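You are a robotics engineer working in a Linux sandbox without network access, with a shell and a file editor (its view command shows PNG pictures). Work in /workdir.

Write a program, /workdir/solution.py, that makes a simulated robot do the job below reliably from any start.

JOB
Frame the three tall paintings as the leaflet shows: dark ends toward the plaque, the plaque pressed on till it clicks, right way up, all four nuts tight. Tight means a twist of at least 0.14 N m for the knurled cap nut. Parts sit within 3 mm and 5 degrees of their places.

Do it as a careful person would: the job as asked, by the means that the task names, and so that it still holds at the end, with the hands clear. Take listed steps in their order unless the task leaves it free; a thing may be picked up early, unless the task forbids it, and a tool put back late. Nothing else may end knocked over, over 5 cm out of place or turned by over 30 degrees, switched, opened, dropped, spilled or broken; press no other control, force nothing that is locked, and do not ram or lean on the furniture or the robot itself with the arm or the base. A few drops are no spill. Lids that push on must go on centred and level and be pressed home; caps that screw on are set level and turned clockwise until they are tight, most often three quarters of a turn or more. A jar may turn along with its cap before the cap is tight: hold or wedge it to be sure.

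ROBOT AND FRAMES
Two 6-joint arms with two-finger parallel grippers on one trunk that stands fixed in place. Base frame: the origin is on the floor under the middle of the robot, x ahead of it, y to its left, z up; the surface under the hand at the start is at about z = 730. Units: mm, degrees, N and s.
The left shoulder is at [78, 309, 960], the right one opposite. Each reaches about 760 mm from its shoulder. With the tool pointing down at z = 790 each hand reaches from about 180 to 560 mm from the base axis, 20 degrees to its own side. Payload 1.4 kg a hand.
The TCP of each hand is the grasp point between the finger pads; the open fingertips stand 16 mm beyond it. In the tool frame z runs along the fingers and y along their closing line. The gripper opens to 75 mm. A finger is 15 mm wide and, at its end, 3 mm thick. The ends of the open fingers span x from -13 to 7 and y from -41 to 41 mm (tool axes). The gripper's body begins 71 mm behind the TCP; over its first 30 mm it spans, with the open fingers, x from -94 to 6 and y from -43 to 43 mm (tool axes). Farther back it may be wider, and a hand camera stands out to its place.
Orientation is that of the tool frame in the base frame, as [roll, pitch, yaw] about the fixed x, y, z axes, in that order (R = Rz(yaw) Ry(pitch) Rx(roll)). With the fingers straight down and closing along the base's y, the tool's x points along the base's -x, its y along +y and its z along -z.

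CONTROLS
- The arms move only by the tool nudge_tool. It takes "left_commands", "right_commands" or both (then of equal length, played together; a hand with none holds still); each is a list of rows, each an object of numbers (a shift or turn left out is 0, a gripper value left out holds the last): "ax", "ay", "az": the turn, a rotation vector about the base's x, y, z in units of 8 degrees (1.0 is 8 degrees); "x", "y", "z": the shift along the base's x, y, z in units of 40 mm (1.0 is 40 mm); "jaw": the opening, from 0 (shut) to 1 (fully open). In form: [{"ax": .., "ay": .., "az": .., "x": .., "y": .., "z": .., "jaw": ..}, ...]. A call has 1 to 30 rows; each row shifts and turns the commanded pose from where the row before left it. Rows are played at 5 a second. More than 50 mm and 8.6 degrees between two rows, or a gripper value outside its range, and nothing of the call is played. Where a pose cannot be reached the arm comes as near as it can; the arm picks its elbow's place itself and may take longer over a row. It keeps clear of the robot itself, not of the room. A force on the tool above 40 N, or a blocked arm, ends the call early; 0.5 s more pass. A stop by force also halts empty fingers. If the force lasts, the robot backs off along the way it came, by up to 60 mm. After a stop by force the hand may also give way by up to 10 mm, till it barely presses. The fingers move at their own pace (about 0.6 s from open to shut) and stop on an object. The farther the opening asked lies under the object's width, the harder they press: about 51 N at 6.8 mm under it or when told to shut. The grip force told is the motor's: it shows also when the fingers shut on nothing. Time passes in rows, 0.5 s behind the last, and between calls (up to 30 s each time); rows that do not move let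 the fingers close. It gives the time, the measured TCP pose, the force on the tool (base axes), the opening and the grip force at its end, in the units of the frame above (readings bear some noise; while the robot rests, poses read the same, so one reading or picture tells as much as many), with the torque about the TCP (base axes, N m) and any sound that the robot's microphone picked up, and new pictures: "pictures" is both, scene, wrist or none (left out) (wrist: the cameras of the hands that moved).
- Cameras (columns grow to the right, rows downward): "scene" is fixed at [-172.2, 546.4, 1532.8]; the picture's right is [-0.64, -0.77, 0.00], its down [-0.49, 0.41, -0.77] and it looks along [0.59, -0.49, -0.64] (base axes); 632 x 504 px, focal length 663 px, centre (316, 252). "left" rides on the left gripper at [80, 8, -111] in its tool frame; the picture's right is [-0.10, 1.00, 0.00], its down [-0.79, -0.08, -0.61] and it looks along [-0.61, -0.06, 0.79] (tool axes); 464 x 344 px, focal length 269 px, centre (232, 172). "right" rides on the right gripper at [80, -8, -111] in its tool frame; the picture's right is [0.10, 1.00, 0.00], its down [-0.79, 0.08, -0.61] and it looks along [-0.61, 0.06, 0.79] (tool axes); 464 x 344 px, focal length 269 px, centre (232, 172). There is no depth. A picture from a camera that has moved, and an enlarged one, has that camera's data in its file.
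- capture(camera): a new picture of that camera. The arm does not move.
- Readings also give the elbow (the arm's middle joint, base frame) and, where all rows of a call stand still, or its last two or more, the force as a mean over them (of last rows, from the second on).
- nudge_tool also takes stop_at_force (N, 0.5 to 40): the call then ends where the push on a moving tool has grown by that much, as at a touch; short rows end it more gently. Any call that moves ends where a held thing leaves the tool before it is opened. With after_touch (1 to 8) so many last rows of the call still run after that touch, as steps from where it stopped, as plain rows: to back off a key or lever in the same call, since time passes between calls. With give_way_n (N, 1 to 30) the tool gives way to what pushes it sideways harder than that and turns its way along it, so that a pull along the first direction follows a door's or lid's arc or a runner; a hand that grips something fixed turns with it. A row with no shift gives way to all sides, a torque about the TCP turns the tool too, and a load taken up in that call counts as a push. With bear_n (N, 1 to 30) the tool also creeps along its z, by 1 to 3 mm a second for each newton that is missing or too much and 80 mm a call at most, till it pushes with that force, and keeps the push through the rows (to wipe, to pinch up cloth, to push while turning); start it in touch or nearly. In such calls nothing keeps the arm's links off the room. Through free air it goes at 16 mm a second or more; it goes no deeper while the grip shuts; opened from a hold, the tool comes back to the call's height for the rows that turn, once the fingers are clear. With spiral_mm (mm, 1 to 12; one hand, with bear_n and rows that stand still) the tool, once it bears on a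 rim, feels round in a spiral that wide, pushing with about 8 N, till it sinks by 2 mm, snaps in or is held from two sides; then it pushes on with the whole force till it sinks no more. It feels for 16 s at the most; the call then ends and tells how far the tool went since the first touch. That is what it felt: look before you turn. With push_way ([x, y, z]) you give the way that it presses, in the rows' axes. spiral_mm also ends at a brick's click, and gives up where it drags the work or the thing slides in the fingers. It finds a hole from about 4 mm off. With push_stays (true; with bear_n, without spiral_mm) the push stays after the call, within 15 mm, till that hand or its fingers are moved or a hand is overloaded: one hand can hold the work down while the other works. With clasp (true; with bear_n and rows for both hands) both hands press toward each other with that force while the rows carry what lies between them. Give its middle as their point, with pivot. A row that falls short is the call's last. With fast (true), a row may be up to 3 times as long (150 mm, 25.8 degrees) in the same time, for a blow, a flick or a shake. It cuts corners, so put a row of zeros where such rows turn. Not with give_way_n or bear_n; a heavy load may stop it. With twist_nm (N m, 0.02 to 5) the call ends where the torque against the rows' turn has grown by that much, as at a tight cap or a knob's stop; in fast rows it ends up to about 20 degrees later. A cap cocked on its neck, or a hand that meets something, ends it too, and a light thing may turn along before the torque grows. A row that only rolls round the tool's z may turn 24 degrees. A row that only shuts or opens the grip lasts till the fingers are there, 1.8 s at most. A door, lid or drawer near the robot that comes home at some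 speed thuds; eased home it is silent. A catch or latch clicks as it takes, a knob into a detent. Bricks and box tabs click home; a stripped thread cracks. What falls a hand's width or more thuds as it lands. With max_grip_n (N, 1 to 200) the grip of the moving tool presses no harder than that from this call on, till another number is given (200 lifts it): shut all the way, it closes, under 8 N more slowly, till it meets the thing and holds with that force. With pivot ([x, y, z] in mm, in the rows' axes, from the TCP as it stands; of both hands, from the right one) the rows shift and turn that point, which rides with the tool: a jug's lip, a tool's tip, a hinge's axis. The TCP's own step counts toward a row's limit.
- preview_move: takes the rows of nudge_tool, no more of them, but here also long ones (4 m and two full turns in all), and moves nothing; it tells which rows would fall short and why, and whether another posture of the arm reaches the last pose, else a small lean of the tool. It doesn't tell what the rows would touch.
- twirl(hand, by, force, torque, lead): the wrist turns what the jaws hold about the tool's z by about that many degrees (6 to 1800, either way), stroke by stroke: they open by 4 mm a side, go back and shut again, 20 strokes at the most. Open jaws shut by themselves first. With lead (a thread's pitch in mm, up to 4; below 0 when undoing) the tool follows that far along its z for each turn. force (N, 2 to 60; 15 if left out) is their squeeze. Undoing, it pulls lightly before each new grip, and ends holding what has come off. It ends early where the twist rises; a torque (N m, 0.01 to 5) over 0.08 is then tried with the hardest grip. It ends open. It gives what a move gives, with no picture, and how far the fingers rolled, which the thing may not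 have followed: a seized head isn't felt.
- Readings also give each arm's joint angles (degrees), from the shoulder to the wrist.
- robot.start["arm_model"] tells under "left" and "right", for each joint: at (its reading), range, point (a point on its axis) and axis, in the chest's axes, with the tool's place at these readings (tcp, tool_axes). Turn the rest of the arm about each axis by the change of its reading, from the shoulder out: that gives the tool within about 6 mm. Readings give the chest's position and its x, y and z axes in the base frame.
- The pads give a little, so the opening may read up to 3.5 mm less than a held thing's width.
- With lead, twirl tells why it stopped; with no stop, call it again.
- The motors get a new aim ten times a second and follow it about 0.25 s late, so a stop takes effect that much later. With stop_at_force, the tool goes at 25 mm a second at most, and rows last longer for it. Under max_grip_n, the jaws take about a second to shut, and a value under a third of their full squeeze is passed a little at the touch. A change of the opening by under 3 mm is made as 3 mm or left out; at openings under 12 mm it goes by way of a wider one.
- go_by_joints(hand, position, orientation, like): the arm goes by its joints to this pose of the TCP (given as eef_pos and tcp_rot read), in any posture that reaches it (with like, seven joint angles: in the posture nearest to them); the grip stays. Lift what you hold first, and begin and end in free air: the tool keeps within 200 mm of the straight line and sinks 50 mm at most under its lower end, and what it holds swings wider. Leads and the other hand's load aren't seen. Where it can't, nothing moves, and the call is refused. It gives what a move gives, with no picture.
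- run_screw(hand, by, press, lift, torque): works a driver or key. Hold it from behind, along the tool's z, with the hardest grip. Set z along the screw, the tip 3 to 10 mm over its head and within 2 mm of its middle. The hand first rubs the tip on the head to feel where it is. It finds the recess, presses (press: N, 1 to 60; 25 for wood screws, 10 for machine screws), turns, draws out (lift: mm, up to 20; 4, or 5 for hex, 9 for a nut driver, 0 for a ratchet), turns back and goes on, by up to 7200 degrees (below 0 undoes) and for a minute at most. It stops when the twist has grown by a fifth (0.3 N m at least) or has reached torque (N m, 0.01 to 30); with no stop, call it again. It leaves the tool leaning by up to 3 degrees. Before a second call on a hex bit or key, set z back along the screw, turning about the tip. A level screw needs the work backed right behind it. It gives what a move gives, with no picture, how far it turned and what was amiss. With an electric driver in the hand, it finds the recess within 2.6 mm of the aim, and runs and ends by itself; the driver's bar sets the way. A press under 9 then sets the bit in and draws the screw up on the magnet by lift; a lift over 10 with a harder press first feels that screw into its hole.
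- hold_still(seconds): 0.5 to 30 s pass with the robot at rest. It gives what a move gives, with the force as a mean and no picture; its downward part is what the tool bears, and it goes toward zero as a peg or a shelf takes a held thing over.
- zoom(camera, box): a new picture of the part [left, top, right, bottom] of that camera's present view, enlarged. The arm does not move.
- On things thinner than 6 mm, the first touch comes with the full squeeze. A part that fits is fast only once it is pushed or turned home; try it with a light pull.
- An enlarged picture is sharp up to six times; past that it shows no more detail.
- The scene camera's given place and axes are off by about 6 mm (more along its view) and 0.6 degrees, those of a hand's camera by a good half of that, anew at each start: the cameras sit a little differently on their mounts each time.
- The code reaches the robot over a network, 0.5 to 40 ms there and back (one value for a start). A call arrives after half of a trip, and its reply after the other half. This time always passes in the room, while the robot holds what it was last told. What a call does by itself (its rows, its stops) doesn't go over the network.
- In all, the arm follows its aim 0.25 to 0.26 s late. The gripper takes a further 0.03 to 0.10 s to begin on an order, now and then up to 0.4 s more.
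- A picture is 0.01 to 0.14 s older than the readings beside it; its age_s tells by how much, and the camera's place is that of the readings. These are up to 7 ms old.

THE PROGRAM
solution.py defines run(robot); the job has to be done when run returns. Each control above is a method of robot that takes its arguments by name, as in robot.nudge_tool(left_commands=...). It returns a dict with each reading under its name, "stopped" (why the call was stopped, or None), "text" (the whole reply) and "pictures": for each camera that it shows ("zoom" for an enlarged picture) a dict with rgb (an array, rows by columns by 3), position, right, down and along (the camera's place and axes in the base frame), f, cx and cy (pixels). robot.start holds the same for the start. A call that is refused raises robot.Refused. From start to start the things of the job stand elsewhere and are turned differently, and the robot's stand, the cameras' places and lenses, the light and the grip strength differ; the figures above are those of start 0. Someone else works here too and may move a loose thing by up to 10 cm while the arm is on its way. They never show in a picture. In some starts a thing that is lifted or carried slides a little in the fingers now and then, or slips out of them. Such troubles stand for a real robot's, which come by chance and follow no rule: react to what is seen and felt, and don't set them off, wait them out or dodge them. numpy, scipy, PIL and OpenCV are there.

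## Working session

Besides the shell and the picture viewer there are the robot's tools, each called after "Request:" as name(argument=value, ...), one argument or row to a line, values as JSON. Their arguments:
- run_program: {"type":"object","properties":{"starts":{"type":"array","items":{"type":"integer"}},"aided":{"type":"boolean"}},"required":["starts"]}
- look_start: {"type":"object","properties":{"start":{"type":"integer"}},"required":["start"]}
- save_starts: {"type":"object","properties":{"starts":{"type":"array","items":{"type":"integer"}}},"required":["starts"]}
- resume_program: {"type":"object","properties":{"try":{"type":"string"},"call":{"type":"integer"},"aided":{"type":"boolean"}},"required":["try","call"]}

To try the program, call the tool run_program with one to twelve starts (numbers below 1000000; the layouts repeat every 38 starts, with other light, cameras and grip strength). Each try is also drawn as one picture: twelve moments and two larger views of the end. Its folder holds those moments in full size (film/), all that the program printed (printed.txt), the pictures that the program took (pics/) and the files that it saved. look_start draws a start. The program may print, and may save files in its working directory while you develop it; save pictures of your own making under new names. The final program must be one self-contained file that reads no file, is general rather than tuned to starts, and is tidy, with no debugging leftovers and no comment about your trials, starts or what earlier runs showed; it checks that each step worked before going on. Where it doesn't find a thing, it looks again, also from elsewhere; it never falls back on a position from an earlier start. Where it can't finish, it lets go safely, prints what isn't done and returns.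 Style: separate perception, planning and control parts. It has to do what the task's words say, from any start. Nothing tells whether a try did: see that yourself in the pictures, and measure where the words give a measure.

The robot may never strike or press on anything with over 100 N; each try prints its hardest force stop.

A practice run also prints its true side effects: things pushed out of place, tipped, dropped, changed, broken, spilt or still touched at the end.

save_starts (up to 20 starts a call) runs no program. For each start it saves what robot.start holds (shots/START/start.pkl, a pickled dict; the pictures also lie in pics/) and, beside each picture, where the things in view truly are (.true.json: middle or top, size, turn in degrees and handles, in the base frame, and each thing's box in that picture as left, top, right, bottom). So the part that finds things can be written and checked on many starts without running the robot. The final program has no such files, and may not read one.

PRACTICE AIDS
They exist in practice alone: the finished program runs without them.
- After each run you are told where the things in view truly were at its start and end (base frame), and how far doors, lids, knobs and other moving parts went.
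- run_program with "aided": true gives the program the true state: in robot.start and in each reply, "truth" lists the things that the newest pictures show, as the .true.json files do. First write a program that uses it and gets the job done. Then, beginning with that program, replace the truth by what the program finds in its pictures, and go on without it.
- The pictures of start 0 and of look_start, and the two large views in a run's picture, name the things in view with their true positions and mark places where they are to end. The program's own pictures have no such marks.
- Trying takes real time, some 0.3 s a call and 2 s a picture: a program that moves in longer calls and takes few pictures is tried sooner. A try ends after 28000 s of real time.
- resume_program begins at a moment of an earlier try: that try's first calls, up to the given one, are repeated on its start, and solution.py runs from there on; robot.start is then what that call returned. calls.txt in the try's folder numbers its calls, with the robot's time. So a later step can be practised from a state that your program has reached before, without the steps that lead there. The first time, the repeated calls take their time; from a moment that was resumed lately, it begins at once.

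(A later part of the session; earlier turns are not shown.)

```bash
cd /workdir; cat src/e_find.py; cat nn.sh; cat pv.py | head -60; ls runs/031_start73 | head -30
```

```text
# ======================================================================
# Perception: finding things by colour and size on a map of the table
# ======================================================================

MAP_STEP = 2.0
MAP_X, MAP_Y = np.meshgrid(np.arange(170, 800, MAP_STEP), np.arange(-680, 680, MAP_STEP), indexing='ij')
IN_REACH = np.hypot(MAP_X - 60, np.abs(MAP_Y) - 300) < 650

# Hue and its tolerance (degrees), least and most saturation, least texture; all on logarithms of the colours.
COLOURS = {'cleat': (59, 10, 0.25, 0.7, 0), 'orange painting': (60, 20, 0.15, 2, 0.04),
           'pink painting': (-30, 15, 0.15, 3, 0.03), 'blue painting': (-146, 20, 0.12, 2, 0.06),
           'dark end': (-98, 22, 0.08, 1, 0), 'rail': (37, 11, 0.17, 0.65, 0),
           'plaque': (75, 8, 0.55, 2, 0.06), 'nut': (77, 10, 0.3, 3, 0.25), 'rag': (85, 20, 0.5, 9, 0), 'mat': (-137, 15, 0.2, 0.6, 0),
           'green tray': (142, 22, 0.18, 0.6, 0), 'yellow tray': (66, 10, 0.25, 0.5, 0)}
RESTING_SPREAD = {'nut': (3, 3, 4, 3, 3, 0.1),
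                  'long rail': (5, 3, 4, 7, 1.5, 2), 'short rail': (5, 3, 4, 7, 1.5, 2)}


def soft_step(x, width):
    return np.clip(0.5 + x / width, 0, 1)


def family(kind):
    return 'rail' if kind.endswith('rail') else kind


def found_spread(kind):
    """The doubt about the pose of a part that has just been found or let go."""
    return (1.5, 1.5, 1.5) + {'nut': (2, 2, 0.1), 'rail': (2, 0.5, 0.5)}.get(family(kind), (1, 0.7, 1))


class TableMap:
    """The views laid together, from above, on a level plane."""

    def __init__(self, views, height, casts):
        points = np.dstack([MAP_X, MAP_Y, np.full_like(MAP_X, TABLE_Z + height)])
        total, weights = 0, 1e-9
        for view in views:
            logs = np.log(view.rgb + 8) - np.float32(casts.get(view.hand, 0))
            grey = logs.mean(2)
            texture = np.sqrt(np.maximum(cv2.blur(grey * grey, (7, 7)) - cv2.blur(grey, (7, 7)) ** 2, 0))
            ray = points - view.T[:3, 3]
            weight = view.shows(points) * (ray[..., 2] ** 2 / (ray ** 2).sum(2)) ** 6
            total = total + view.sample(view.project(points)[0], np.dstack([logs, texture])) * weight[..., None]
            weights = weights + weight
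        red, green, blue, self.texture = np.moveaxis(total / weights[..., None], 2, 0)
        self.hue = np.degrees(np.arctan2(green - blue, red - green))
        self.saturation, self.light = np.hypot(green - blue, red - green), (red + green + blue) / 3
        self.seen = weights > 1e-4

    def likeness(self, name):
        if name == 'board':
            return self.seen * soft_step(0.25 - self.saturation, 0.1) * soft_step(4.9 - self.light, 0.3) * (1 - self.likeness('mat'))
        hue, tolerance, least, most, texture = COLOURS[name]
        like = (soft_step(tolerance - np.abs(wrap(self.hue - hue)), tolerance / 2) * self.seen
                * soft_step(np.minimum(self.saturation - least, most - self.saturation), 0.1)
                * soft_step(self.texture - texture + 0.02, 0.04))
        if name == 'nut':
            rag = cv2.morphologyEx(np.uint8(self.likeness('rag') > 0.5), cv2.MORPH_OPEN, np.ones((16, 16)))
            return like * (1 - cv2.dilate(rag, np.ones((31, 31))))
        return np.maximum(like, self.likeness('dark end')) if name.endswith('painting') else like


def footprint(shape, T, grow=0.0):
    """The cells of the map that lie under a shape."""
    corners = apply(T, shape.corners() + grow * np.sign(shape.corners()) * (1, 1, 0))[:, :2]
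    cells = ((corners - (MAP_X[0, 0], MAP_Y[0, 0])) / MAP_STEP)[:, ::-1].round().astype(np.int32)
    return cv2.fillConvexPoly(np.zeros(MAP_X.shape, np.uint8), cv2.convexHull(cells), 1) > 0


def best_rectangles(likeness, length, width, count):
    """Places (score, x, y, yaw) of rectangles that are full of the likeness and have none around them."""
    side = int(np.hypot(*likeness.shape)) + 1
    middle = np.array(likeness.shape[::-1]) / 2
    inner = (int(width / MAP_STEP) | 1, int(length / MAP_STEP) | 1)
    outer = (inner[0] + 8, inner[1] + 8)
    best, yaws = np.zeros(likeness.shape, np.float32), np.zeros(likeness.shape)
    for yaw in np.arange(0, 180, np.clip(700 / length, 3, 10) if length != width else 180):
        M = cv2.getRotationMatrix2D(tuple(middle), -yaw, 1)
        M[:, 2] += side / 2 - middle
        turned = cv2.warpAffine(np.float32(likeness), M, (side, side))
        inside, whole = cv2.blur(turned, inner), cv2.blur(turned, outer)
        around = (whole * np.prod(outer) - inside * np.prod(inner)) / (np.prod(outer) - np.prod(inner))
        score = cv2.warpAffine(inside - around, M, likeness.shape[::-1], flags=cv2.INTER_LINEAR | cv2.WARP_INVERSE_MAP)
        yaws[score > best] = yaw
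        best = np.maximum(best, score)
    found = []
    while len(found) < count and best.max() > 0.2:
        cell = np.unravel_index(best.argmax(), best.shape)
        found.append((float(best[cell]), MAP_X[cell], MAP_Y[cell], yaws[cell]))
        best[footprint(Shape((length, width, 1)), flat_pose(*found[-1][1:3], 0, yaws[cell]), 4)] = 0
    return found


def resting_poses(kind, x, y, yaw, ground):
    """The ways in which a thing may lie with its middle about over x, y: its pose, the spread of that, and how odd it is."""
    size, heading = SHAPES[kind].size, rot(EZ * yaw)
    spread = np.array(RESTING_SPREAD.get(kind, (3, 3, 4, 0.7, 1, 3)), float)
    ways = [(heading, size[2], spread, 0)]
    if kind == 'nut':
        ways += [(rot(EZ * a) @ rot(EY * tilt), size[0], spread + (0, 0, 0, 9, 9, 0), 0.02)
                 for tilt in (30, 90) for a in range(0, 360, 45)] + [(rot(EY * 180), size[2], spread, 0.06)]
    elif family(kind) == 'rail':
        ways += [(heading @ rot(EX * roll), size[1], spread, 0.03) for roll in (90, -90)]
        ways += [(heading @ rot(EX * 180), size[2], spread, 0.1), (heading, size[2] + 16, spread + (0, 0, 2, 0, 4, 0), 0.08)]
    else:
        ways += [(heading @ rot(turn), size[2] + 12, (4, 4, 6, 7, 5, 4), 0.08)
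                 for turn in ((0, 0, 0), (16, 0, 0), (-16, 0, 0), (0, 11, 0), (0, -11, 0))]
    return [(pose((x, y, TABLE_Z + ground + height / 2) - R[:, 2] * size[2] / 2, R), spread, oddness)
            for R, height, spread, oddness in ways]


def spread_about_middle(kind, T, spread):
    G = lever(pose(apply(T, EZ * SHAPES[kind].size[2] / 2)), T) @ both(T[:3, :3])
    return G @ np.diag(np.square(spread)) @ G.T


def best_views(views, shape, T, count):
    """The views that show most of a shape, and largest."""
    def worth(view):
        return view.shows(apply(T, shape.points)).mean() / np.linalg.norm(view.T[:3, 3] - T[:3, 3])
    return [view for view in sorted(views, key=worth, reverse=True)[:count] if worth(view) > 0]


def dark_end_first(views, T):
    """A painting's pose, turned so that its dark end lies at its negative x."""
    patch = grid(range(34, 58, 4), range(-20, 21, 5), [16])
    votes = 0
    for view in views:
        ends = [apply(T, patch * (side, 1, 1)) for side in (-1, 1)]
        if min(view.shows(end).mean() for end in ends) > 0.3:
            low, high = (np.log(view.sample(view.project(end[view.shows(end)])[0][None]).max(2) + 8).mean() for end in ends)
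            votes += high - low
    return T if votes >= 0 else T @ flat_pose(0, 0, 0, 180)


def reading_way(view, plaque):
    """Positive where the plaque's title reads along its x, negative where against it: the gap between its words tells."""
    T = fit_edges([view], plaque.shape, plaque.T, plaque.doubt((1, 1, 1, 0.5, 0.5, 1)), []).T
    xs, ys = np.arange(-28, 28, 0.25), np.arange(-1.5, 1.6, 0.5)
    uv = view.project(apply(T, grid(xs, ys, [14])))[0].reshape(len(xs), len(ys), 2)
    light = np.log(view.sample(uv).max(2) + 8)
    ink = (cv2.morphologyEx(light, cv2.MORPH_CLOSE, np.ones((21, 1), np.uint8)) - light).mean(1)
    first, last = xs[ink >= 0.4 * np.percentile(ink, 95)][[0, -1]]
    if last - first < 44:
        return 0.0
    before, after = (ink[np.abs((xs - first) / (last - first) - share) < 0.035].mean() for share in (0.33, 0.67))
    return (before - after) / (before + after + 0.02)


def bore_vote(view, kind, T):
    """A gain in match where a nut at T would show its dark hole and does; a loss where it doesn't."""
    angles = np.radians(np.arange(0, 360, 22.5))
    inside, outside = (apply(T, radius * np.c_[np.cos(angles), np.sin(angles), 0 * angles]) for radius in (1.5, 5.5))
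    if kind != 'nut' or unit(T[:3, 3] - view.T[:3, 3]) @ T[:3, 2] < 0.5 or not view.shows(outside).all():
        return 0.0
    dark, bright = (np.log(view.sample(view.project(ring)[0][None])[0, :, :2].sum(1) + 16) for ring in (inside, outside))
    return float(np.interp(np.percentile(bright - dark, 20), (0.45, 0.9), (-0.05, 0.3)))


def agreement(views, kind, T, others):
    """How well a part at about T matches the views, which may disagree a little among themselves."""
    cov = spread_about_middle(kind, T, (0.7, 0.7, 0.7) + (1.5, 1.5, 0.1) if kind == 'nut' else (0.7, 0.7, 0.7, 0.5, 0.3, 0.3))
    fits = [fit_edges([view], SHAPES[kind], T, cov, others) for view in views]
    total = sum((fit.match + bore_vote(view, kind, fit.T)) * fit.count for view, fit in zip(views, fits))
    return total / max(sum(fit.count for fit in fits), 20)


def identify(views, kind, place, others, ground):
    """The way of lying, at a place on the map, that agrees best with the views: its match and its pose."""
    ways = resting_poses(kind, *place, ground)
    chosen = best_views(views, SHAPES[kind], ways[0][0], 4)
    fits = [(fit_edges(chosen, SHAPES[kind], T, spread_about_middle(kind, T, spread), others), oddness) for T, spread, oddness in ways]
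    fits.sort(key=lambda way: way[1] - way[0].match - max((bore_vote(view, kind, way[0].T) for view in chosen), default=0))
    match, T = max(((agreement(chosen, kind, fit.T, others) - oddness, fit.T) for fit, oddness in fits[:4]), key=lambda way: way[0])
    return match, dark_end_first(views, T) if kind.endswith('painting') else T


def drop_double(world, views, thing):
    """Where a part has been found inside another, one of them is mistaken: forgets that which fits the views worse."""
    for other in world.loose_parts():
        if other is not thing and other.shape.distance(apply(inv(other.T), thing.middle[None])) < -2:
            world.things.remove(min(thing, other, key=lambda part: agreement(
                best_views([world.aim(view) for view in views], part.shape, part.T, 4), part.kind, part.T, [])))
            return


def find_parts(world, views, wanted, area=True, grounds=(TRAY_TOP / 2,)):
    """Adds to the world those of the wanted kinds that lie in that area of the map, on something about so high."""
    wanted = list(wanted)
    for name in ('pink painting', 'blue painting', 'cleat', 'orange painting', 'rail', 'plaque', 'nut'):
        kinds, options, found = sorted({kind for kind in wanted if family(kind) == name}), [], []
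        for ground in grounds if kinds else ():
            height = ground + 4 + 0.7 * SHAPES[kinds[0]].size[2] - 3 * (name == 'nut')
            likeness = TableMap([world.aim(view) for view in views], height, world.casts).likeness(name) * (area & IN_REACH)
            if ground > TRAY_TOP:
                likeness *= np.any([footprint(thing.shape, thing.T, 15) for thing in world.things if thing.kind != 'nut'], axis=0)
            for thing in world.things[1:]:
                if thing.middle[2] > TABLE_Z + ground or family(thing.kind) == name:
                    likeness[footprint(thing.shape, thing.T, 1)] = 0
            for kind in kinds:
                length, width = SHAPES[kind].size[:2]
                for score, *place in best_rectangles(likeness, length, width, sum(k in kinds for k in wanted) + 2):
                    match, T = identify(views, kind, place, world.bodies(), ground + 1)
                    options += [(score + 2 * match + length / 400, kind, T, likeness)] * (match > least_match(kind))
        free = np.ones(MAP_X.shape)
        for _, kind, T, likeness in sorted(options, key=lambda option: -option[0]):
            cells = footprint(SHAPES[kind], T, -2)
            if kind in wanted and (likeness * free)[cells].mean() > 0.25:
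                wanted.remove(kind)
                found.append(world.add(kind, T, found_spread(kind)))
                free[cells] = 0
        world.absorb(views, found)
        for thing in found:
            drop_double(world, views, thing)


def find_fixtures(world, views):
    """Finds the mat, the trays and the bare table beside them by their colours. The leaflet stands at the mat's far end."""
    table = TableMap([world.aim(view) for view in views], TRAY_TOP, world.casts)
    covered = np.any([footprint(thing.shape, thing.T, 8) for thing in world.things], axis=0)
    for name, height in (('mat', 0), ('green tray', TRAY_TOP), ('yellow tray', TRAY_TOP)):
        cells = cv2.morphologyEx(np.uint8((table.likeness(name) > 0.5) & ~covered), cv2.MORPH_OPEN, np.ones((3, 3)))
        count, labels = cv2.connectedComponents(cv2.dilate(cells, np.ones((21, 21), np.uint8)))
        if count < 2:
            return False
        cells = (cells > 0) & (labels == np.bincount(labels[cells > 0]).argmax())
        (x, y), size, yaw = cv2.minAreaRect(np.float32(np.c_[MAP_X[cells], MAP_Y[cells]]))
        world.fixtures[name] = block_shape((*np.subtract(size, height), height + 1), 1000), flat_pose(x, y, TABLE_Z - 1, yaw)
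    shape, T = world.fixtures['mat']
    near = pose((apply(T, shape.corners())[:, 0].min(), T[1, 3], TABLE_Z))
    world.fixtures['leaflet'] = block_shape((100, 560, 400), 1000), near @ pose((400, 0, -10), rot(EY * 12))
    rags = cv2.morphologyEx(np.uint8((table.saturation > 0.5) & ~covered), cv2.MORPH_OPEN, np.ones((15, 15)))
    beside = footprint(*world.fixtures['green tray'], 120) | footprint(*world.fixtures['yellow tray'], 120)
    world.bare = beside & table.seen & (np.abs(MAP_X - near[0, 3] - 140) < 155) & (cv2.dilate(rags, np.ones((51, 51))) == 0)
    return True


def feel_ground(world, thing):
    """Where a part lies wholly on a tray or wholly on the table, takes in that it lies level and at that height."""
    T, points = thing.T, apply(thing.T, thing.shape.points)
    trays = [body for name, body in world.fixtures.items() if name.endswith('tray')]
    beyond = np.min([(np.abs(apply(inv(at), points)) - shape.size / 2)[:, :2].max(1) for shape, at in trays], axis=0)
    k = np.abs(T[2, :3]).argmax()
    ground = TABLE_Z + TRAY_TOP * (beyond.max() < 0)
    step = np.r_[0, 0, ground + thing.shape.size[k] / 2 - thing.middle[2], np.degrees(np.cross(T[:3, k] * np.sign(T[2, k]), EZ))]
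    if (beyond.max() < 0 or beyond.min() > 4) and abs(step[2]) < 4 and np.linalg.norm(step[3:]) < (7 if thing.kind == 'nut' else 3):
        world.constrain(thing, step, (999, 999, 0.4, 0.3, 0.3, 999))
        note('   ground', thing.kind, step[2:5])


def colour_cast(views, board):
    """The colour that a camera gives to the grey board, as logarithms about their mean."""
    points = apply(board.T, grid(range(-100, 101, 10), range(-45, 90, 10), [BOARD_TOP]))
    logs = np.log(np.concatenate([view.sample(view.project(points)[0][None])[0][view.shows(points)] for view in views]) + 8)
    return np.median(logs - logs.mean(1)[:, None], axis=0) if len(logs) else np.zeros(3)


def fit_board(world, views, T):
    """Puts the board near T and calibrates the arms on it. Returns how well it matches the views."""
    world.put(world.board, None, T, (12, 12, 0.15, 0.05, 0.05, 5))
    views = best_views([world.aim(view) for view in views], world.board.shape, T, 12)
    return match_of(world.absorb(views, world.assembly(), least=0.5).sum(0)) or 0


def find_board(world, views):
    """Finds the board, with whatever sits on it. Returns whether it was found."""
    table = TableMap([world.aim(view) for view in views], BOARD_TOP, world.casts)
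    names = {family(thing.kind) for thing in world.assembly()}
    likeness, trials = np.max([table.likeness(name) for name in names], axis=0), [(0, None)]
    for _, x, y, yaw in best_rectangles(likeness, *world.board.shape.size[:2], 2):
        for turn in (0, 180, 90, 270):
            T = flat_pose(x, y, TABLE_Z, yaw + turn)
            if len(names) == 1 or abs(wrap(yaw + turn - yaw_of(world.board.T))) < 60:
                trials.append((fit_board(copy.deepcopy(world), views, T), T))
        if max(match for match, _ in trials) > 0.6:
            break
    match, T = max(trials, key=lambda trial: trial[0])
    return match > 0.55 and fit_board(world, views, T) > 0.55
n () 
{ 
    grep -v -E 'steer|zoom' runs/$1/notes.txt | awk -F'[][]' -v a=$2 -v b=$3 '$2>=a && $2<=b' | cut -c1-${4:-140}
}
import sys,pickle,cv2,numpy as np,os
from mont import mont
run=sys.argv[1];L=pickle.load(open(f'/workdir/runs/{run}/log.pkl','rb'));ims=[]
O=pickle.load(open(f'/workdir/runs/{run}/over.pkl','rb')) if os.path.exists(f'/workdir/runs/{run}/over.pkl') else {}
crop=os.environ.get('CROP');crop=eval(crop) if crop else None;Z=float(os.environ.get('Z',1))
for a in sys.argv[2:]:
    n=int(a.rstrip('o'))
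    while not L[n][2].get('pictures'):n-=1
    for c,p in L[n][2]['pictures'].items():
        im=cv2.imdecode(np.frombuffer(p['png'],np.uint8),1)[...,::-1].copy();im=(255*(im/255.)**.75).astype(np.uint8)
        im=cv2.resize(im,None,fx=Z,fy=Z,interpolation=cv2.INTER_CUBIC)
        if a.endswith('o'):
            for k,uv in enumerate(O.get(n) or []):
                for u in uv: cv2.circle(im,tuple(((u+.5)*Z-.5).round().astype(int)),1 if Z>1.9 else 0,[(0,255,0),(0,255,255),(255,0,255),(255,255,0)][k%4],-1)
        if crop: im=im[int(crop[1]*Z):int(crop[3]*Z),int(crop[0]*Z):int(crop[2]*Z)].copy()
        cv2.putText(im,str(n),(5,18),0,.6,(0,255,255),2);ims.append(im)
mont(ims,min(int(os.environ.get('N',3)),len(ims)),'/workdir/v/a.png',1.0)
calls.txt
ck_167.pkl
ck_218.pkl
ck_263.pkl
ck_97.pkl
film
film.png
log.pkl
notes.txt
over.pkl
pics
printed.txt
solution.py
```

```bash
cd /workdir; cat src/d_world.py; cat src/dev_main.py; cat src/exp20.py; cat lib41.py
```

```text
# ======================================================================
# Perception: one Kalman filter over the errors of both arms and the poses of all things
# ======================================================================

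# A joint's error has four causes: a fixed offset, sag under the hand's weight, give under the motor's torque and a
# rest that is new at each pose. Usual values and spreads, in degrees:
JOINT_ERRORS = np.array([(0, 0.4, 0, 0, 0, 0), (0, 0, 0.15, 0.5, 0.1, 0),
                         (-0.29, -0.07, -0.04, -0.1, -0.25, -0.14), (0, 0, 0, 0, 0, 0)])
JOINT_SPREAD = np.array([(1.2, 2, 2.8, 2.8, 2, 3), (0.01, 0.2, 0.25, 0.4, 0.3, 0.01),
                         (0.12, 0.04, 0.08, 0.07, 0.1, 0.07), (0.08, 0.07, 0.07, 0.1, 0.1, 0.1)])
STAND_TILT = {'left': (0.27, -0.7, 0), 'right': (-0.27, -0.7, 0)}
STAND_SPREAD = np.array([4.0, 3.0, 2.5, 0.25, 0.35, 0.01])
MOUNT_SPREAD = np.array([3.0, 3.0, 3.0, 0.3, 0.3, 0.3])


def least_match(kind):
    """The share of its edges that must be found to be sure of a thing. Brass mirrors what is around it."""
    return 0.33 if kind in ('nut', 'plaque') else 0.45


def match_of(tally):
    """The share of edge points that matched; None where hardly any showed."""
    return tally[0] / tally[1] if tally[1] >= 20 else None


def lever(F, T):
    """Takes a step of the pose F into the step of the pose T that is fixed to it."""
    G = np.eye(6)
    G[:3, 3:] = np.radians(np.cross(np.eye(3), T[:3, 3] - F[:3, 3]).T)
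    return G


def both(R):
    return np.kron(np.eye(2), R)


class Frame:
    """A pose that hangs on a parent: a hand, the board or, for None, the room."""

    def __init__(self, parent, local, columns):
        self.parent, self.local, self.columns = parent, local, columns

    def locate(self, n):
        F, G = self.parent.locate(n) if self.parent else (np.eye(4), np.zeros((6, n)))
        T = F @ self.local
        G = lever(F, T) @ G
        G[:, self.columns] += both(F[:3, :3])
        return T, G

    @property
    def T(self):
        return self.parent.T @ self.local if self.parent else self.local

    def correct(self, change):
        self.local = moved(self.local, change)


class Thing(Frame):
    """The board or a part. It keeps the grasps that were tried on it where it lies, and whether it has been set down."""

    def __init__(self, kind, local, columns):
        super().__init__(None, local, columns)
        self.kind, self.tried, self.relayed, self.fitted = kind, [], False, False

    @property
    def shape(self):
        return SHAPES[self.kind]

    @property
    def middle(self):
        return apply(self.T, EZ * self.shape.size[2] / 2)

    def doubt(self, spread, about=None):
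        """The covariance of a step of this spread in the thing's own frame, or in the frame about (in its parent's)."""
        about = self.local if about is None else about
        G = lever(about, self.local) @ both(about[:3, :3])
        return G @ np.diag(np.square(spread)) @ G.T

    def slack(self):
        """The covariance of a move that it may have made unseen: in the fingers, on the board or over the table."""
        spin = self.kind != 'nut'
        if isinstance(self.parent, Tool):
            return self.doubt((2.5, 0.3, 2.5, 0.5, 5, 0.5 * spin), PAD)
        if self.fitted:
            return self.doubt((0.8, 0.8, 0.8, 0.4, 0.3, 0.3 * spin))
        if self.parent:
            return self.doubt((1.5, 1.5, 4, 2, 2, 1) if spin else (0.6, 0.6, 3, 1.5, 1.5, 0))
        return self.doubt((4, 4, 0, 0, 0, 3 * spin), pose(self.middle))


class Tool:
    """Where a hand truly is, given its arm's joint readings and how far these lag behind the command."""

    def __init__(self, hand, stand, columns):
        self.hand, self.stand, self.columns = hand, stand, columns
        self.errors = JOINT_ERRORS.copy()
        self.joints, self.lag = np.zeros(6), np.zeros(6)

    def causes(self, q, lag):
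        J = jacobian(self.hand, q)
        weight_at = forward(self.hand, q)[:3, :3] @ (-35, 0, -110)
        load = -(np.degrees(J[2]) + np.cross(J[3:].T, weight_at)[:, 2]) / 100
        return np.array([np.ones(6), load, np.clip(lag, -4, 4), np.ones(6)])

    def footing(self):
        return self.stand.T @ pose(-BASES[self.hand])

    def true_pose(self, q, lag):
        return self.footing() @ forward(self.hand, q + (self.errors * self.causes(q, lag)).sum(0))

    def rough_reading_for(self, T):
        return inverse(self.hand, inv(self.footing()) @ T) - self.errors[0]

    def reading_for(self, T):
        """The joint readings at which the hand truly has the pose T."""
        q = self.rough_reading_for(T)
        return q - (self.errors * self.causes(q, np.zeros(6)))[1:].sum(0)

    def locate(self, n):
        F, G = self.stand.locate(n)
        T, causes = self.T, self.causes(self.joints, self.lag)
        J = jacobian(self.hand, self.angles)
        G = lever(F, T) @ G
        G[:, self.columns] = np.hstack([J * cause for cause in causes])
        return T, G

    @property
    def angles(self):
        return self.joints + (self.errors * self.causes(self.joints, self.lag)).sum(0)

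    @property
    def T(self):
        return self.true_pose(self.joints, self.lag)

    def correct(self, change):
        self.errors += change.reshape(4, 6)


class World:
    def __init__(self):
        self.cov = np.zeros((0, 0))
        self.stands = {hand: Frame(None, pose(BASES[hand], rot(STAND_TILT[hand])), self.allot(STAND_SPREAD))
                       for hand in BASES}
        self.tools = {hand: Tool(hand, stand, self.allot(JOINT_SPREAD.ravel())) for hand, stand in self.stands.items()}
        self.cameras = {hand: Frame(tool, camera_in_tool(hand), self.allot(MOUNT_SPREAD))
                        for hand, tool in self.tools.items()}
        self.things, self.fixtures, self.casts, self.bare = [], {}, {}, None
        self.board = self.add('board', flat_pose(0, 0, 0), np.ones(6))

    def allot(self, spread):
        n = len(self.cov)
        self.cov = block_diag(self.cov, np.diag(np.square(spread)))
        return np.arange(n, len(self.cov))

    def forget(self, columns, cov):
        self.cov[columns], self.cov[:, columns] = 0, 0
        self.cov[np.ix_(columns, columns)] = cov

    def add(self, kind, T, spread):
        thing = Thing(kind, T, self.allot(spread))
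        self.put(thing, None, T, spread)
        self.things.append(thing)
        return thing

    def loose_parts(self):
        return [thing for thing in self.things[1:] if thing.parent is None]

    def assembly(self):
        """The board and what has been fitted to it."""
        return [self.board] + [thing for thing in self.things if thing.parent is self.board]

    def whole(self, thing):
        """A thing's shape with all that sits on it, and the bodies of all else."""
        riders, shape = [other for other in self.things if other.parent is thing], Shape(thing.shape.size)
        for part, T in [(thing.shape, np.eye(4))] + [(rider.shape, rider.local) for rider in riders]:
            shape.attach(part, T)
        return shape, [(other.shape, other.T) for other in self.things if other is not thing and other not in riders]

    def put(self, thing, parent, local, spread, about=None):
        """Hangs thing on parent, with that doubt about its pose there."""
        thing.parent, thing.local = parent, local
        self.forget(thing.columns, thing.doubt(spread, about))

    def loosen(self, thing, cov):
        self.cov[np.ix_(thing.columns, thing.columns)] += cov

    def bodies(self, but=None):
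        return [(thing.shape, thing.T) for thing in self.things if thing is not but]

    def fit_mount(self, views):
        """Finds the camera's place on a hand from the open fingers, which alone stay sharp in the mean of its views."""
        hand, camera = views[0].hand, self.cameras[views[0].hand]
        mean = copy.copy(views[0])
        mean.rgb, mean.T = np.mean([view.rgb for view in views], axis=0), camera_in_tool(hand)
        mean.clear = np.ones_like(mean.clear)
        G = lever(mean.T, np.eye(4))
        fit = fit_edges([mean], open_hand_shape(hand), np.eye(4), G @ np.diag(MOUNT_SPREAD ** 2) @ G.T, [])
        if fit.match > 0.55:
            camera.local = inv(fit.T) @ mean.T
            G = np.linalg.inv(G)
            self.forget(camera.columns, G @ (fit.cov + np.diag([0.3, 0.15, 0.3, 0.1, 0.1, 0.1]) ** 2) @ G.T)
            for view in views:
                view.mask_hand(camera.local)

    def aim(self, view):
        tool = self.tools[view.hand]
        tool.errors[3] = 0
        view.T = tool.true_pose(view.joints, view.lag) @ self.cameras[view.hand].local
        return view

    def enter(self, view):
        """Makes view the one that the next observations come from."""
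        tool = self.tools[view.hand]
        tool.joints, tool.lag, tool.errors[3] = view.joints, view.lag, 0
        self.forget(tool.columns[18:], np.diag(JOINT_SPREAD[3] ** 2))
        self.cov[tool.columns[:6], tool.columns[:6]] += 0.01 ** 2

    def correct(self, change):
        self.cov = (self.cov + self.cov.T) / 2
        for part in [*self.stands.values(), *self.tools.values(), *self.cameras.values(), *self.things]:
            part.correct(change[part.columns])

    def constrain(self, thing, step, spread):
        """Takes in that a thing's middle truly lies a step from where it was thought to be, within spread."""
        T, G = thing.locate(len(self.cov))
        G = lever(T, pose(thing.middle)) @ G
        gain = self.cov @ G.T @ np.linalg.inv(G @ self.cov @ G.T + np.diag(np.square(spread)))
        self.cov = self.cov - gain @ G @ self.cov
        self.correct(gain @ step)

    def observe(self, view, thing, least=None, restless=False):
        """Fits thing, which may have moved if restless, in the entered view. A good match corrects the filter."""
        n, least = len(self.cov), least or least_match(thing.kind)
        view.T, eye = self.cameras[view.hand].locate(n)
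        T, G = thing.locate(n)
        G = G - lever(view.T, T) @ eye
        turn, ray = np.degrees(0.25 / thing.shape.size[0]), np.r_[thing.middle - view.T[:3, 3], 0, 0, 0]
        # Half a pixel's error in its outline makes a thing seem nearer or farther.
        ray *= np.linalg.norm(ray) / view.f / thing.shape.size[0]
        doubt = G @ self.cov @ G.T + np.diag(np.square([0.12, 0.12, 0.2, 2 * turn, 2 * turn, turn])) + np.outer(ray, ray)
        fit = fit_edges([view], thing.shape, T, doubt, self.bodies(thing))
        if restless and not thing.fitted and fit.match < 0.8 and fit.count >= 20:
            wider = doubt + G[:, thing.columns] @ thing.slack() @ G[:, thing.columns].T
            shape, others = self.whole(thing)
            near, far = (fit_edges([view], shape, T, cov, others) for cov in (doubt, wider))
            if far.match > max(near.match + 0.05 + 5 / max(near.count, 1), least + 0.1) and far.count > 0.7 * near.count:
                note('   jumped', thing.kind, near.match, far.match, step_between(T, far.T))
                self.loosen(thing, thing.slack())
                fit, doubt = far, wider
        if fit.match >= least and fit.count >= 12:
            gain = self.cov @ G.T @ np.linalg.inv(doubt)
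            self.cov = self.cov - gain @ (doubt - fit.cov) @ gain.T
            self.correct(gain @ step_between(T, fit.T))
        return fit

    def absorb(self, views, things, **options):
        """Observes the things in all views. Returns for each thing how many of its edge points matched and showed."""
        present = [(tool, tool.joints, tool.lag) for tool in self.tools.values()]
        tallies, joints = np.zeros((len(things), 2)), None
        for view in views:
            if view.joints is not joints:
                self.enter(view)
            joints = view.joints
            for tally, thing in zip(tallies, things):
                fit = self.observe(view, thing, **options)
                tally += fit.match * fit.count, fit.count
        for tool, joints, lag in present:
            tool.joints, tool.lag = joints, lag
        return tallies
import os, time, pickle, traceback
np.set_printoptions(precision=2,suppress=True,linewidth=200)
REC=None; CAP=4300
def note(*a):
    with open('notes.txt','a') as f: print(f'[{REC.n}]',*[round(float(x),2) if isinstance(x,(float,np.floating)) else x for x in a],file=f)
KNOWN=('left_','right_','chest','time','truth')
class Rec:
    def __init__(self, robot, n=0):
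        self.robot=robot; self.start=robot.start; self.Refused=robot.Refused; self.n=n; self.log={n:('start',{},self.slim(robot.start))}
    def slim(self,r):
        out={k:v for k,v in r.items() if k not in('pictures','arm_model')}
        out['pictures']={c:{**{k:v for k,v in p.items() if k!='rgb'},'png':cv2.imencode('.jpg',p['rgb'],[1,95,cv2.IMWRITE_JPEG_SAMPLING_FACTOR,cv2.IMWRITE_JPEG_SAMPLING_FACTOR_444])[1].tobytes()} for c,p in (r.get('pictures') or {}).items()}
        return out
    def __getattr__(self,name):
        if name.startswith('__'): raise AttributeError(name)
        f=getattr(self.robot,name)
        def call(**kw):
            try: r=f(**kw)
            except self.Refused as e: note('!! REFUSED',name,e); raise
            if r.get('time',0)>CAP: raise SystemExit('time cap')
            self.n+=1; self.log[self.n]=(name,kw,self.slim(r))
            m=[l for l in r['text'].split('\n') if l and not l.startswith(KNOWN) and 'allow a turn' not in l and '.png' not in l and l!='taken']
            if name!='zoom' and (r.get('stopped') or m): note('!!',name,r.get('stopped'),m)
            return r
        return call
    def save(self): pickle.dump(self.log,open('log.pkl','wb'))
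OWN=('left_','right_','chest','time','truth')
class Rec:
    def __init__(self, robot, n=0):
        self.robot=robot; self.start=robot.start; self.Refused=robot.Refused; self.n=n; self.log={n:('start',{},self.slim(robot.start))}
    def slim(self,r):
        out={k:v for k,v in r.items() if k not in('pictures','arm_model')}
        out['pictures']={c:{**{k:v for k,v in p.items() if k!='rgb'},'png':cv2.imencode('.jpg',p['rgb'],[1,95,cv2.IMWRITE_JPEG_SAMPLING_FACTOR,cv2.IMWRITE_JPEG_SAMPLING_FACTOR_444])[1].tobytes()} for c,p in (r.get('pictures') or {}).items()}
        return out
    def __getattr__(self,name):
        if name.startswith('__'): raise AttributeError(name)
        f=getattr(self.robot,name)
        def call(**kw):
            try: r=f(**kw)
            except self.Refused as e: note('!! REFUSED',name,e); raise
            if r.get('time',0)>CAP: raise SystemExit('time cap')
            self.n+=1; self.log[self.n]=(name,kw,self.slim(r))
            m=[l for l in r['text'].split('\n') if l and not l.startswith(KNOWN) and 'allow a turn' not in l and '.png' not in l and l!='taken']
            if name!='zoom' and (r.get('stopped') or m): note('!!',name,r.get('stopped'),m)
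            return r
        return call
    def save(self): pickle.dump(self.log,open('log.pkl','wb'))
import io
class Pk(pickle.Pickler):
    def persistent_id(self,o):
        if isinstance(o,Rec): return 'REC'
        if isinstance(o,type) and globals().get(o.__name__) is o and o.__name__ in OWN: return o.__name__
    def reducer_override(self,o):
        if type(o).__name__ in OWN and not isinstance(o,(tuple,type)): return make,(type(o).__name__,),vars(o)
        if o is make: return str,('MAKE',)
        return NotImplemented
OWN=('Job','Lookout','Fitter','Arms','World','Frame','Thing','Tool','Shape','View')
def checkpoint(job,tag):
    import sys,types
    m=sys.modules.setdefault('devmod',types.ModuleType('devmod'))
    for k in OWN+('Slot','Grasp','Leg'): globals()[k].__module__='devmod'; setattr(m,k,globals()[k])
    robot,job.arms.robot=job.arms.robot,None; reply,job.arms.reply=job.arms.reply,None
    mis,job.mishaps=job.mishaps,None
    pickle.dump(job,open(f'ck_{REC.n}.pkl','wb')); job.mishaps=mis; job.arms.robot=robot; job.arms.reply=reply; note('CHECKPOINT',tag,'t',reply['time'],'cpu',time.process_time())
def restore(path):
    import sys,types
    m=sys.modules.setdefault('devmod',types.ModuleType('devmod'))
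    for k in OWN+('Slot','Grasp','Leg'): globals()[k].__module__='devmod'; setattr(m,k,globals()[k])
    job=pickle.load(open(path,'rb')); job.arms.robot=REC
    for t in job.world.things:
        for k,v in (('tried',[]),('relayed',False),('fitted',t in getattr(job,'fitted',[]))): vars(t).setdefault(k,v)
    vars(job.world).setdefault('bare',np.zeros(MAP_X.shape,bool)); vars(job).setdefault('filled',len(getattr(job,'fitted',[])))
    job.mishaps=(Setback,REC.Refused,ValueError,IndexError) if REC else (Setback,)
    return job
OVER={}
_absorb=World.absorb
def absorb(self,views,things,**o):
    r=_absorb(self,views,things,**o)
    if len(views)==1 and REC:
        v=views[0]; OVER[REC.n]=[visible_edges(v,t.shape,t.T,self.bodies(t))[0] for t in things] if self.aim2(v) else None
    return r
def aim2(self,v):
    v.T=self.tools[v.hand].true_pose(v.joints,v.lag)@self.cameras[v.hand].local; return True
World.absorb=absorb; World.aim2=aim2
_save=Rec.save
def save(self): _save(self); pickle.dump(OVER,open('over.pkl','wb'))
Rec.save=save

import sys
_watch,_hold,_fit=Lookout.watch,Fitter.check_hold,Fitter.fit
LAST=[None,None]
def watch(self,*a,**k): LAST[0]=r=_watch(self,*a,**k); return r
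def check_hold(self):
    f=sys._getframe(1); tag=f.f_code.co_name
    if tag=='feel_pivot': tag={'land':'landed','went_on':'shaken','lower':'sink'}[f.f_back.f_code.co_name]
    tag={'land':'align','pick':'lifted','fit':'over'}.get(tag,tag); thing=self.held
    try: _hold(self)
    finally: note(tag,LAST[0],offset(self.world,thing,LAST[1]) if tag not in('lifted','hand_over') else '',step_between(inv(self.grasp.local),thing.local)[[0,2,4,5]])
def fit(self,slot,goal): LAST[1]=nearest_place(self.world,slot,goal); return _fit(self,slot,goal)
Lookout.watch,Fitter.check_hold,Fitter.fit=watch,check_hold,fit
_fill=Job.fill
def fill(self,slot):
    try: done=_fill(self,slot)
    except (ValueError,IndexError): note(traceback.format_exc()); raise
    if done: checkpoint(self,'tight' if slot.kind=='nut' else slot.kind); REC.save()
    return done
Job.fill=fill
_near=Job.bring_board_near
def near(self):
    if not getattr(self,'stocked',0): self.stocked=1; note('stock',True,len(self.world.things)); checkpoint(self,'stock')
    done=_near(self)
    if done: checkpoint(self,'slid')
    return done
Job.bring_board_near=near
def run(robot):
    global REC,JOB,CAP
    try:
        if robot.start['time']>100:
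            REC=Rec(robot,1595); JOB=job=restore('/workdir/runs/030_start17/ck_1563.pkl'); CAP=robot.start['time']+900
            job.arms.command=job.arms.tool.joints; job.arms.read(robot.start); job.arms.sync(job.arms.tool.joints); job.retire()
            job.persist(job.fill,SLOTS[job.filled],tries=12)
        else:
            REC=Rec(robot); JOB=job=Job(REC); job.work()
        job.retire(); wrong=job.inspect(); job.retire()
        note('ALL DONE' if not wrong else 'GAVE UP',wrong)
    except BaseException: note(traceback.format_exc())
    REC.save()
exec(open('/workdir/solution.py').read())
import glob,re
def pic(p): return {**p,'rgb':cv2.imdecode(np.frombuffer(p['png'],np.uint8),1)}
def viewat(W,L,n):
    c,p=list(L[n][2]['pictures'].items())[0]; hand=L[n][1]['camera']; k=n
    while hand+'_eef_pos' not in L[k][2]: k-=1
    r=L[k][2]; q=inverse(hand,pose(r[hand+'_eef_pos'],Rotation.from_euler('xyz',r[hand+'_tcp_rot'],degrees=True).as_matrix()))
    return W.aim(View(hand,pic(p),q,np.zeros(6),r[hand+'_opening'],W.cameras[hand].local))
def nutsh(r,rs,rd):
    shape = Shape((19, 19, 16)); shape.post(0, 0, 0, 11, rs, 5); shape.ring(0, 0, 0, r, 24); shape.ring(0, 0, 0, 3.3, 10); shape.ring(0, 0, 11, r, 24)
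    for a in np.radians(np.arange(10, 90, 10)): shape.turned.append((0, 0, 11 + 5 * np.sin(a), rd * np.cos(a), -rd / 5 * np.tan(a)))
    return shape
def plsh(i):
    s=block_shape((60,16,14),3); top=s.points[:,2]>13.9; s.points[top,:2]=np.clip(s.points[top,:2],(-30+i,-8+i),(30-i,8-i)); return s
```

```bash
cd /workdir; source nn.sh; ls runs/031_start56 | tr '\n' ' '; n 031_start56 0 560 170 | grep -v -E 'follow|align|ground' | head -150
```

```text
calls.txt ck_121.pkl ck_1319.pkl ck_1615.pkl ck_176.pkl ck_1944.pkl ck_250.pkl ck_379.pkl ck_468.pkl ck_522.pkl ck_589.pkl ck_653.pkl ck_718.pkl ck_770.pkl ck_878.pkl ck_935.pkl ck_97.pkl film film.png log.pkl notes.txt over.pkl pics printed.txt solution.py [97] stock True 16
[97] CHECKPOINT stock t 99.4 cpu 25.47
[97] board [505.02  12.43 730.03] 8.98 [-63.37  -1.13  -0.03   0.04  -0.02  -8.98]
[121] board [451.36   9.38 730.  ] 1.37 [-9.71 -3.08  0.    0.   -0.   -1.37]
[121] CHECKPOINT slid t 155.7 cpu 26.24
[130] examine cleat [ 458.57 -160.64  744.42] 0.5 1 0.75 0.76 0.15 [ 457.12 -161.25  738.96]
[130] ===== cleat right True 0.73 50.0 0 [386.25  18.09 740.  ] 0.01
[149] lifted 0.89  [-0.58  0.2   0.32 -0.02]
[154] over 0.83 [ 2.61  1.76 52.21 -0.24 -0.21 -0.34] [-0.54  0.17  0.27 -0.07]
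[163] landed 0.84 [ 0.2  -0.37  8.82 -0.94  0.4  -0.08] [-0.53  0.14  0.15 -0.1 ]
[165] shaken 0.85 [-0.06 -0.94  0.05 -1.2   0.53 -0.07] [-0.51  0.16  0.03 -0.09]
[176] seated? 0.83 [ 0.19 -0.44  0.02 -0.19  0.24  0.06]
[176] CHECKPOINT cleat t 224.1 cpu 28.12
[180] examine cleat [ 440.6  -242.54  744.62] 0.35 1 0.73 0.71 0.74 [ 442.36 -242.47  736.4 ]
[180] ===== cleat right True 0.74 50.0 -8 [449.91  18.66 740.14] 0.0
[198] lifted 0.84  [ 0.98  0.18 -1.18 -0.06]
[203] over 0.82 [-3.3  -0.61 53.21  0.14 -0.14 -0.46] [ 0.85  0.19 -1.52  0.01]
[222] landed 0.77 [-1.24  1.77  9.22  0.56 -1.66  0.08] [ 0.65  0.29 -2.16 -0.04]
[224] shaken 0.75 [-1.02  1.64  9.2   0.57 -1.87  0.16] [ 0.52  0.23 -2.42 -0.04]
[224] RETRY
[236] landed 0.85 [ 0.25  0.59  4.52 -0.15 -0.43  0.02] [ 0.84  0.38 -1.64 -0.04]
[239] sink 0.86 [ 0.38  0.54 -0.54 -0.05 -0.42  0.04] [ 0.86  0.38 -1.7  -0.03]
[250] seated? 0.82 [ 0.04  0.34  0.04 -0.06 -0.2  -0.05]
[250] CHECKPOINT cleat t 312.5 cpu 31.05
[263] examine cleat [ 431.59 -317.02  744.7 ] 0.61 3 0.1 0.38 0.54 [ 423.17 -324.99  737.07]
[283] found cleat [ 458.83 -330.62  744.48] 1.12 False
[287] examine cleat [ 459.04 -330.37  744.5 ] 1.43 1 0.8 0.8 1.05 [ 460.79 -330.38  735.97]
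[287] ===== cleat right True 2.21 44.0 -24 [514.91  20.84 740.14] 0.01
[303] lifted 0.75  [-1.63  0.62 -1.64 -0.05]
[308] over 0.82 [ 4.01 -3.12 52.09 -0.01 -0.65 -0.13] [-1.49  0.46 -1.39 -0.05]
[317] landed 0.8 [ 0.77 -0.4   8.67 -0.57  0.62 -0.02] [-1.62  0.24 -2.2  -0.05]
[319] shaken 0.77 [ 0.21 -0.15  8.12 -0.69  0.76  0.13] [-1.59  0.16 -2.25 -0.05]
[319] RETRY
[341] landed 0.78 [ 1.46 -2.07  9.87 -0.38  1.18 -0.06] [-1.45 -0.01 -2.19 -0.07]
[343] shaken 0.77 [ 1.34 -2.    9.58 -0.39  0.92 -0.18] [-1.41 -0.06 -2.08 -0.08]
[343] RETRY
[365] landed 0.76 [-0.93  0.15  6.17  0.16  1.46 -0.26] [-1.31 -0.13 -1.99 -0.1 ]
[368] sink 0.79 [-0.62  0.05 -0.65  0.17  0.56 -0.14] [-1.34 -0.16 -2.14 -0.1 ]
[379] seated? 0.8 [-1.11  0.45 -0.32 -0.15  0.04  0.05]
[379] CHECKPOINT cleat t 476.8 cpu 38.86
[383] examine orange painting [ 589.28 -273.84  746.06] 0.07 1 0.74 0.74 0.1 [ 589.31 -274.2   737.73]
[383] ===== orange painting right False 2.04 64.0 -16 [ 458. -248.  738.] 0.0
[403] lifted 0.78  [-0.07  1.16  0.88  0.16]
[410] set down [-1.43 -1.4  -0.36 -0.28  0.29 -0.13]
[420] examine orange painting [ 456.73 -248.14  745.46] 0.33 1 0.77 0.76 0.39 [ 455.56 -248.2   736.1 ]
[420] ===== orange painting right True 0.6 64.0 0 [389.08  19.32 747.25] 0.03
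[436] lifted 0.82  [-0.24  0.07  0.27 -0.03]
[442] over 0.86 [ 0.45 -3.32 46.19  0.14 -0.12 -0.28] [-0.27  0.11  0.31 -0.06]
[455] landed 0.8 [-0.75  0.78  4.21  0.81  0.19 -0.04] [-0.3   0.19  0.27 -0.03]
[457] sink 0.81 [ 0.11 -0.22 -0.63  0.44 -0.15 -0.01] [-0.31  0.21  0.25 -0.03]
[468] seated? 0.81 [-0.84  0.23 -0.67 -0.07  0.04  0.11]
[468] CHECKPOINT orange painting t 589.5 cpu 42.52
[472] examine pink painting [ 587.01 -356.96  745.4 ] 0.35 1 0.68 0.7 0.28 [ 586.79 -357.39  738.48]
[472] ===== pink painting right True 0.89 64.0 -16 [450.66  18.81 747.25] 0.04
[493] lifted 0.69  [ 0.07  1.06  0.65 -0.01]
[498] over 0.67 [-3.88 -0.29 38.68  0.16  1.   -0.44] [ 0.24  1.01  0.99 -0.05]
[511] landed 0.72 [ 0.02  0.95  1.67  1.03 -0.17  0.13] [ 0.2   0.93  0.6  -0.06]
[522] seated? 0.73 [-0.75  0.65 -0.52 -0.03 -0.11  0.13]
[522] CHECKPOINT pink painting t 654.3 cpu 44.7
[526]    jumped board 0.48 0.8 [ 8.37 -0.77  2.85  0.08 -0.01  0.01]
[526]    jumped blue painting 0.48 0.61 [ 8.9   1.13 -1.23  0.12  0.12  0.5 ]
[530]    jumped board 0.65 0.75 [ 6.84 -3.68  3.77  0.12  0.04 -0.13]
[530]    jumped blue painting 0.61 0.76 [ 5.75 -1.33  0.7   0.04 -0.05 -1.06]
[530] examine blue painting [ 605.81 -191.48  745.8 ] 0.33 2 0.65 0.63 0.56 [ 601.05 -190.2   737.93]
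[530] ===== blue painting right True 2.28 64.0 -24 [528.    20.87 747.24] 0.04
[534]    jumped board 0.3 0.71 [-11.05   0.32  -0.55  -0.04   0.13  -0.91]
[534] SETBACK the blue painting is no longer where it was
[542]    jumped blue painting 0.37 0.57 [-14.01  -1.08   0.21  -0.1    0.17   0.24]
[546] examine blue painting [ 594.11 -192.37  745.71] 0.33 2 0.64 0.59 0.38 [ 591.03 -193.14  738.32]
[546] ===== blue painting right True 2.73 64.0 -24 [516.12  19.75 747.28] 0.05
```

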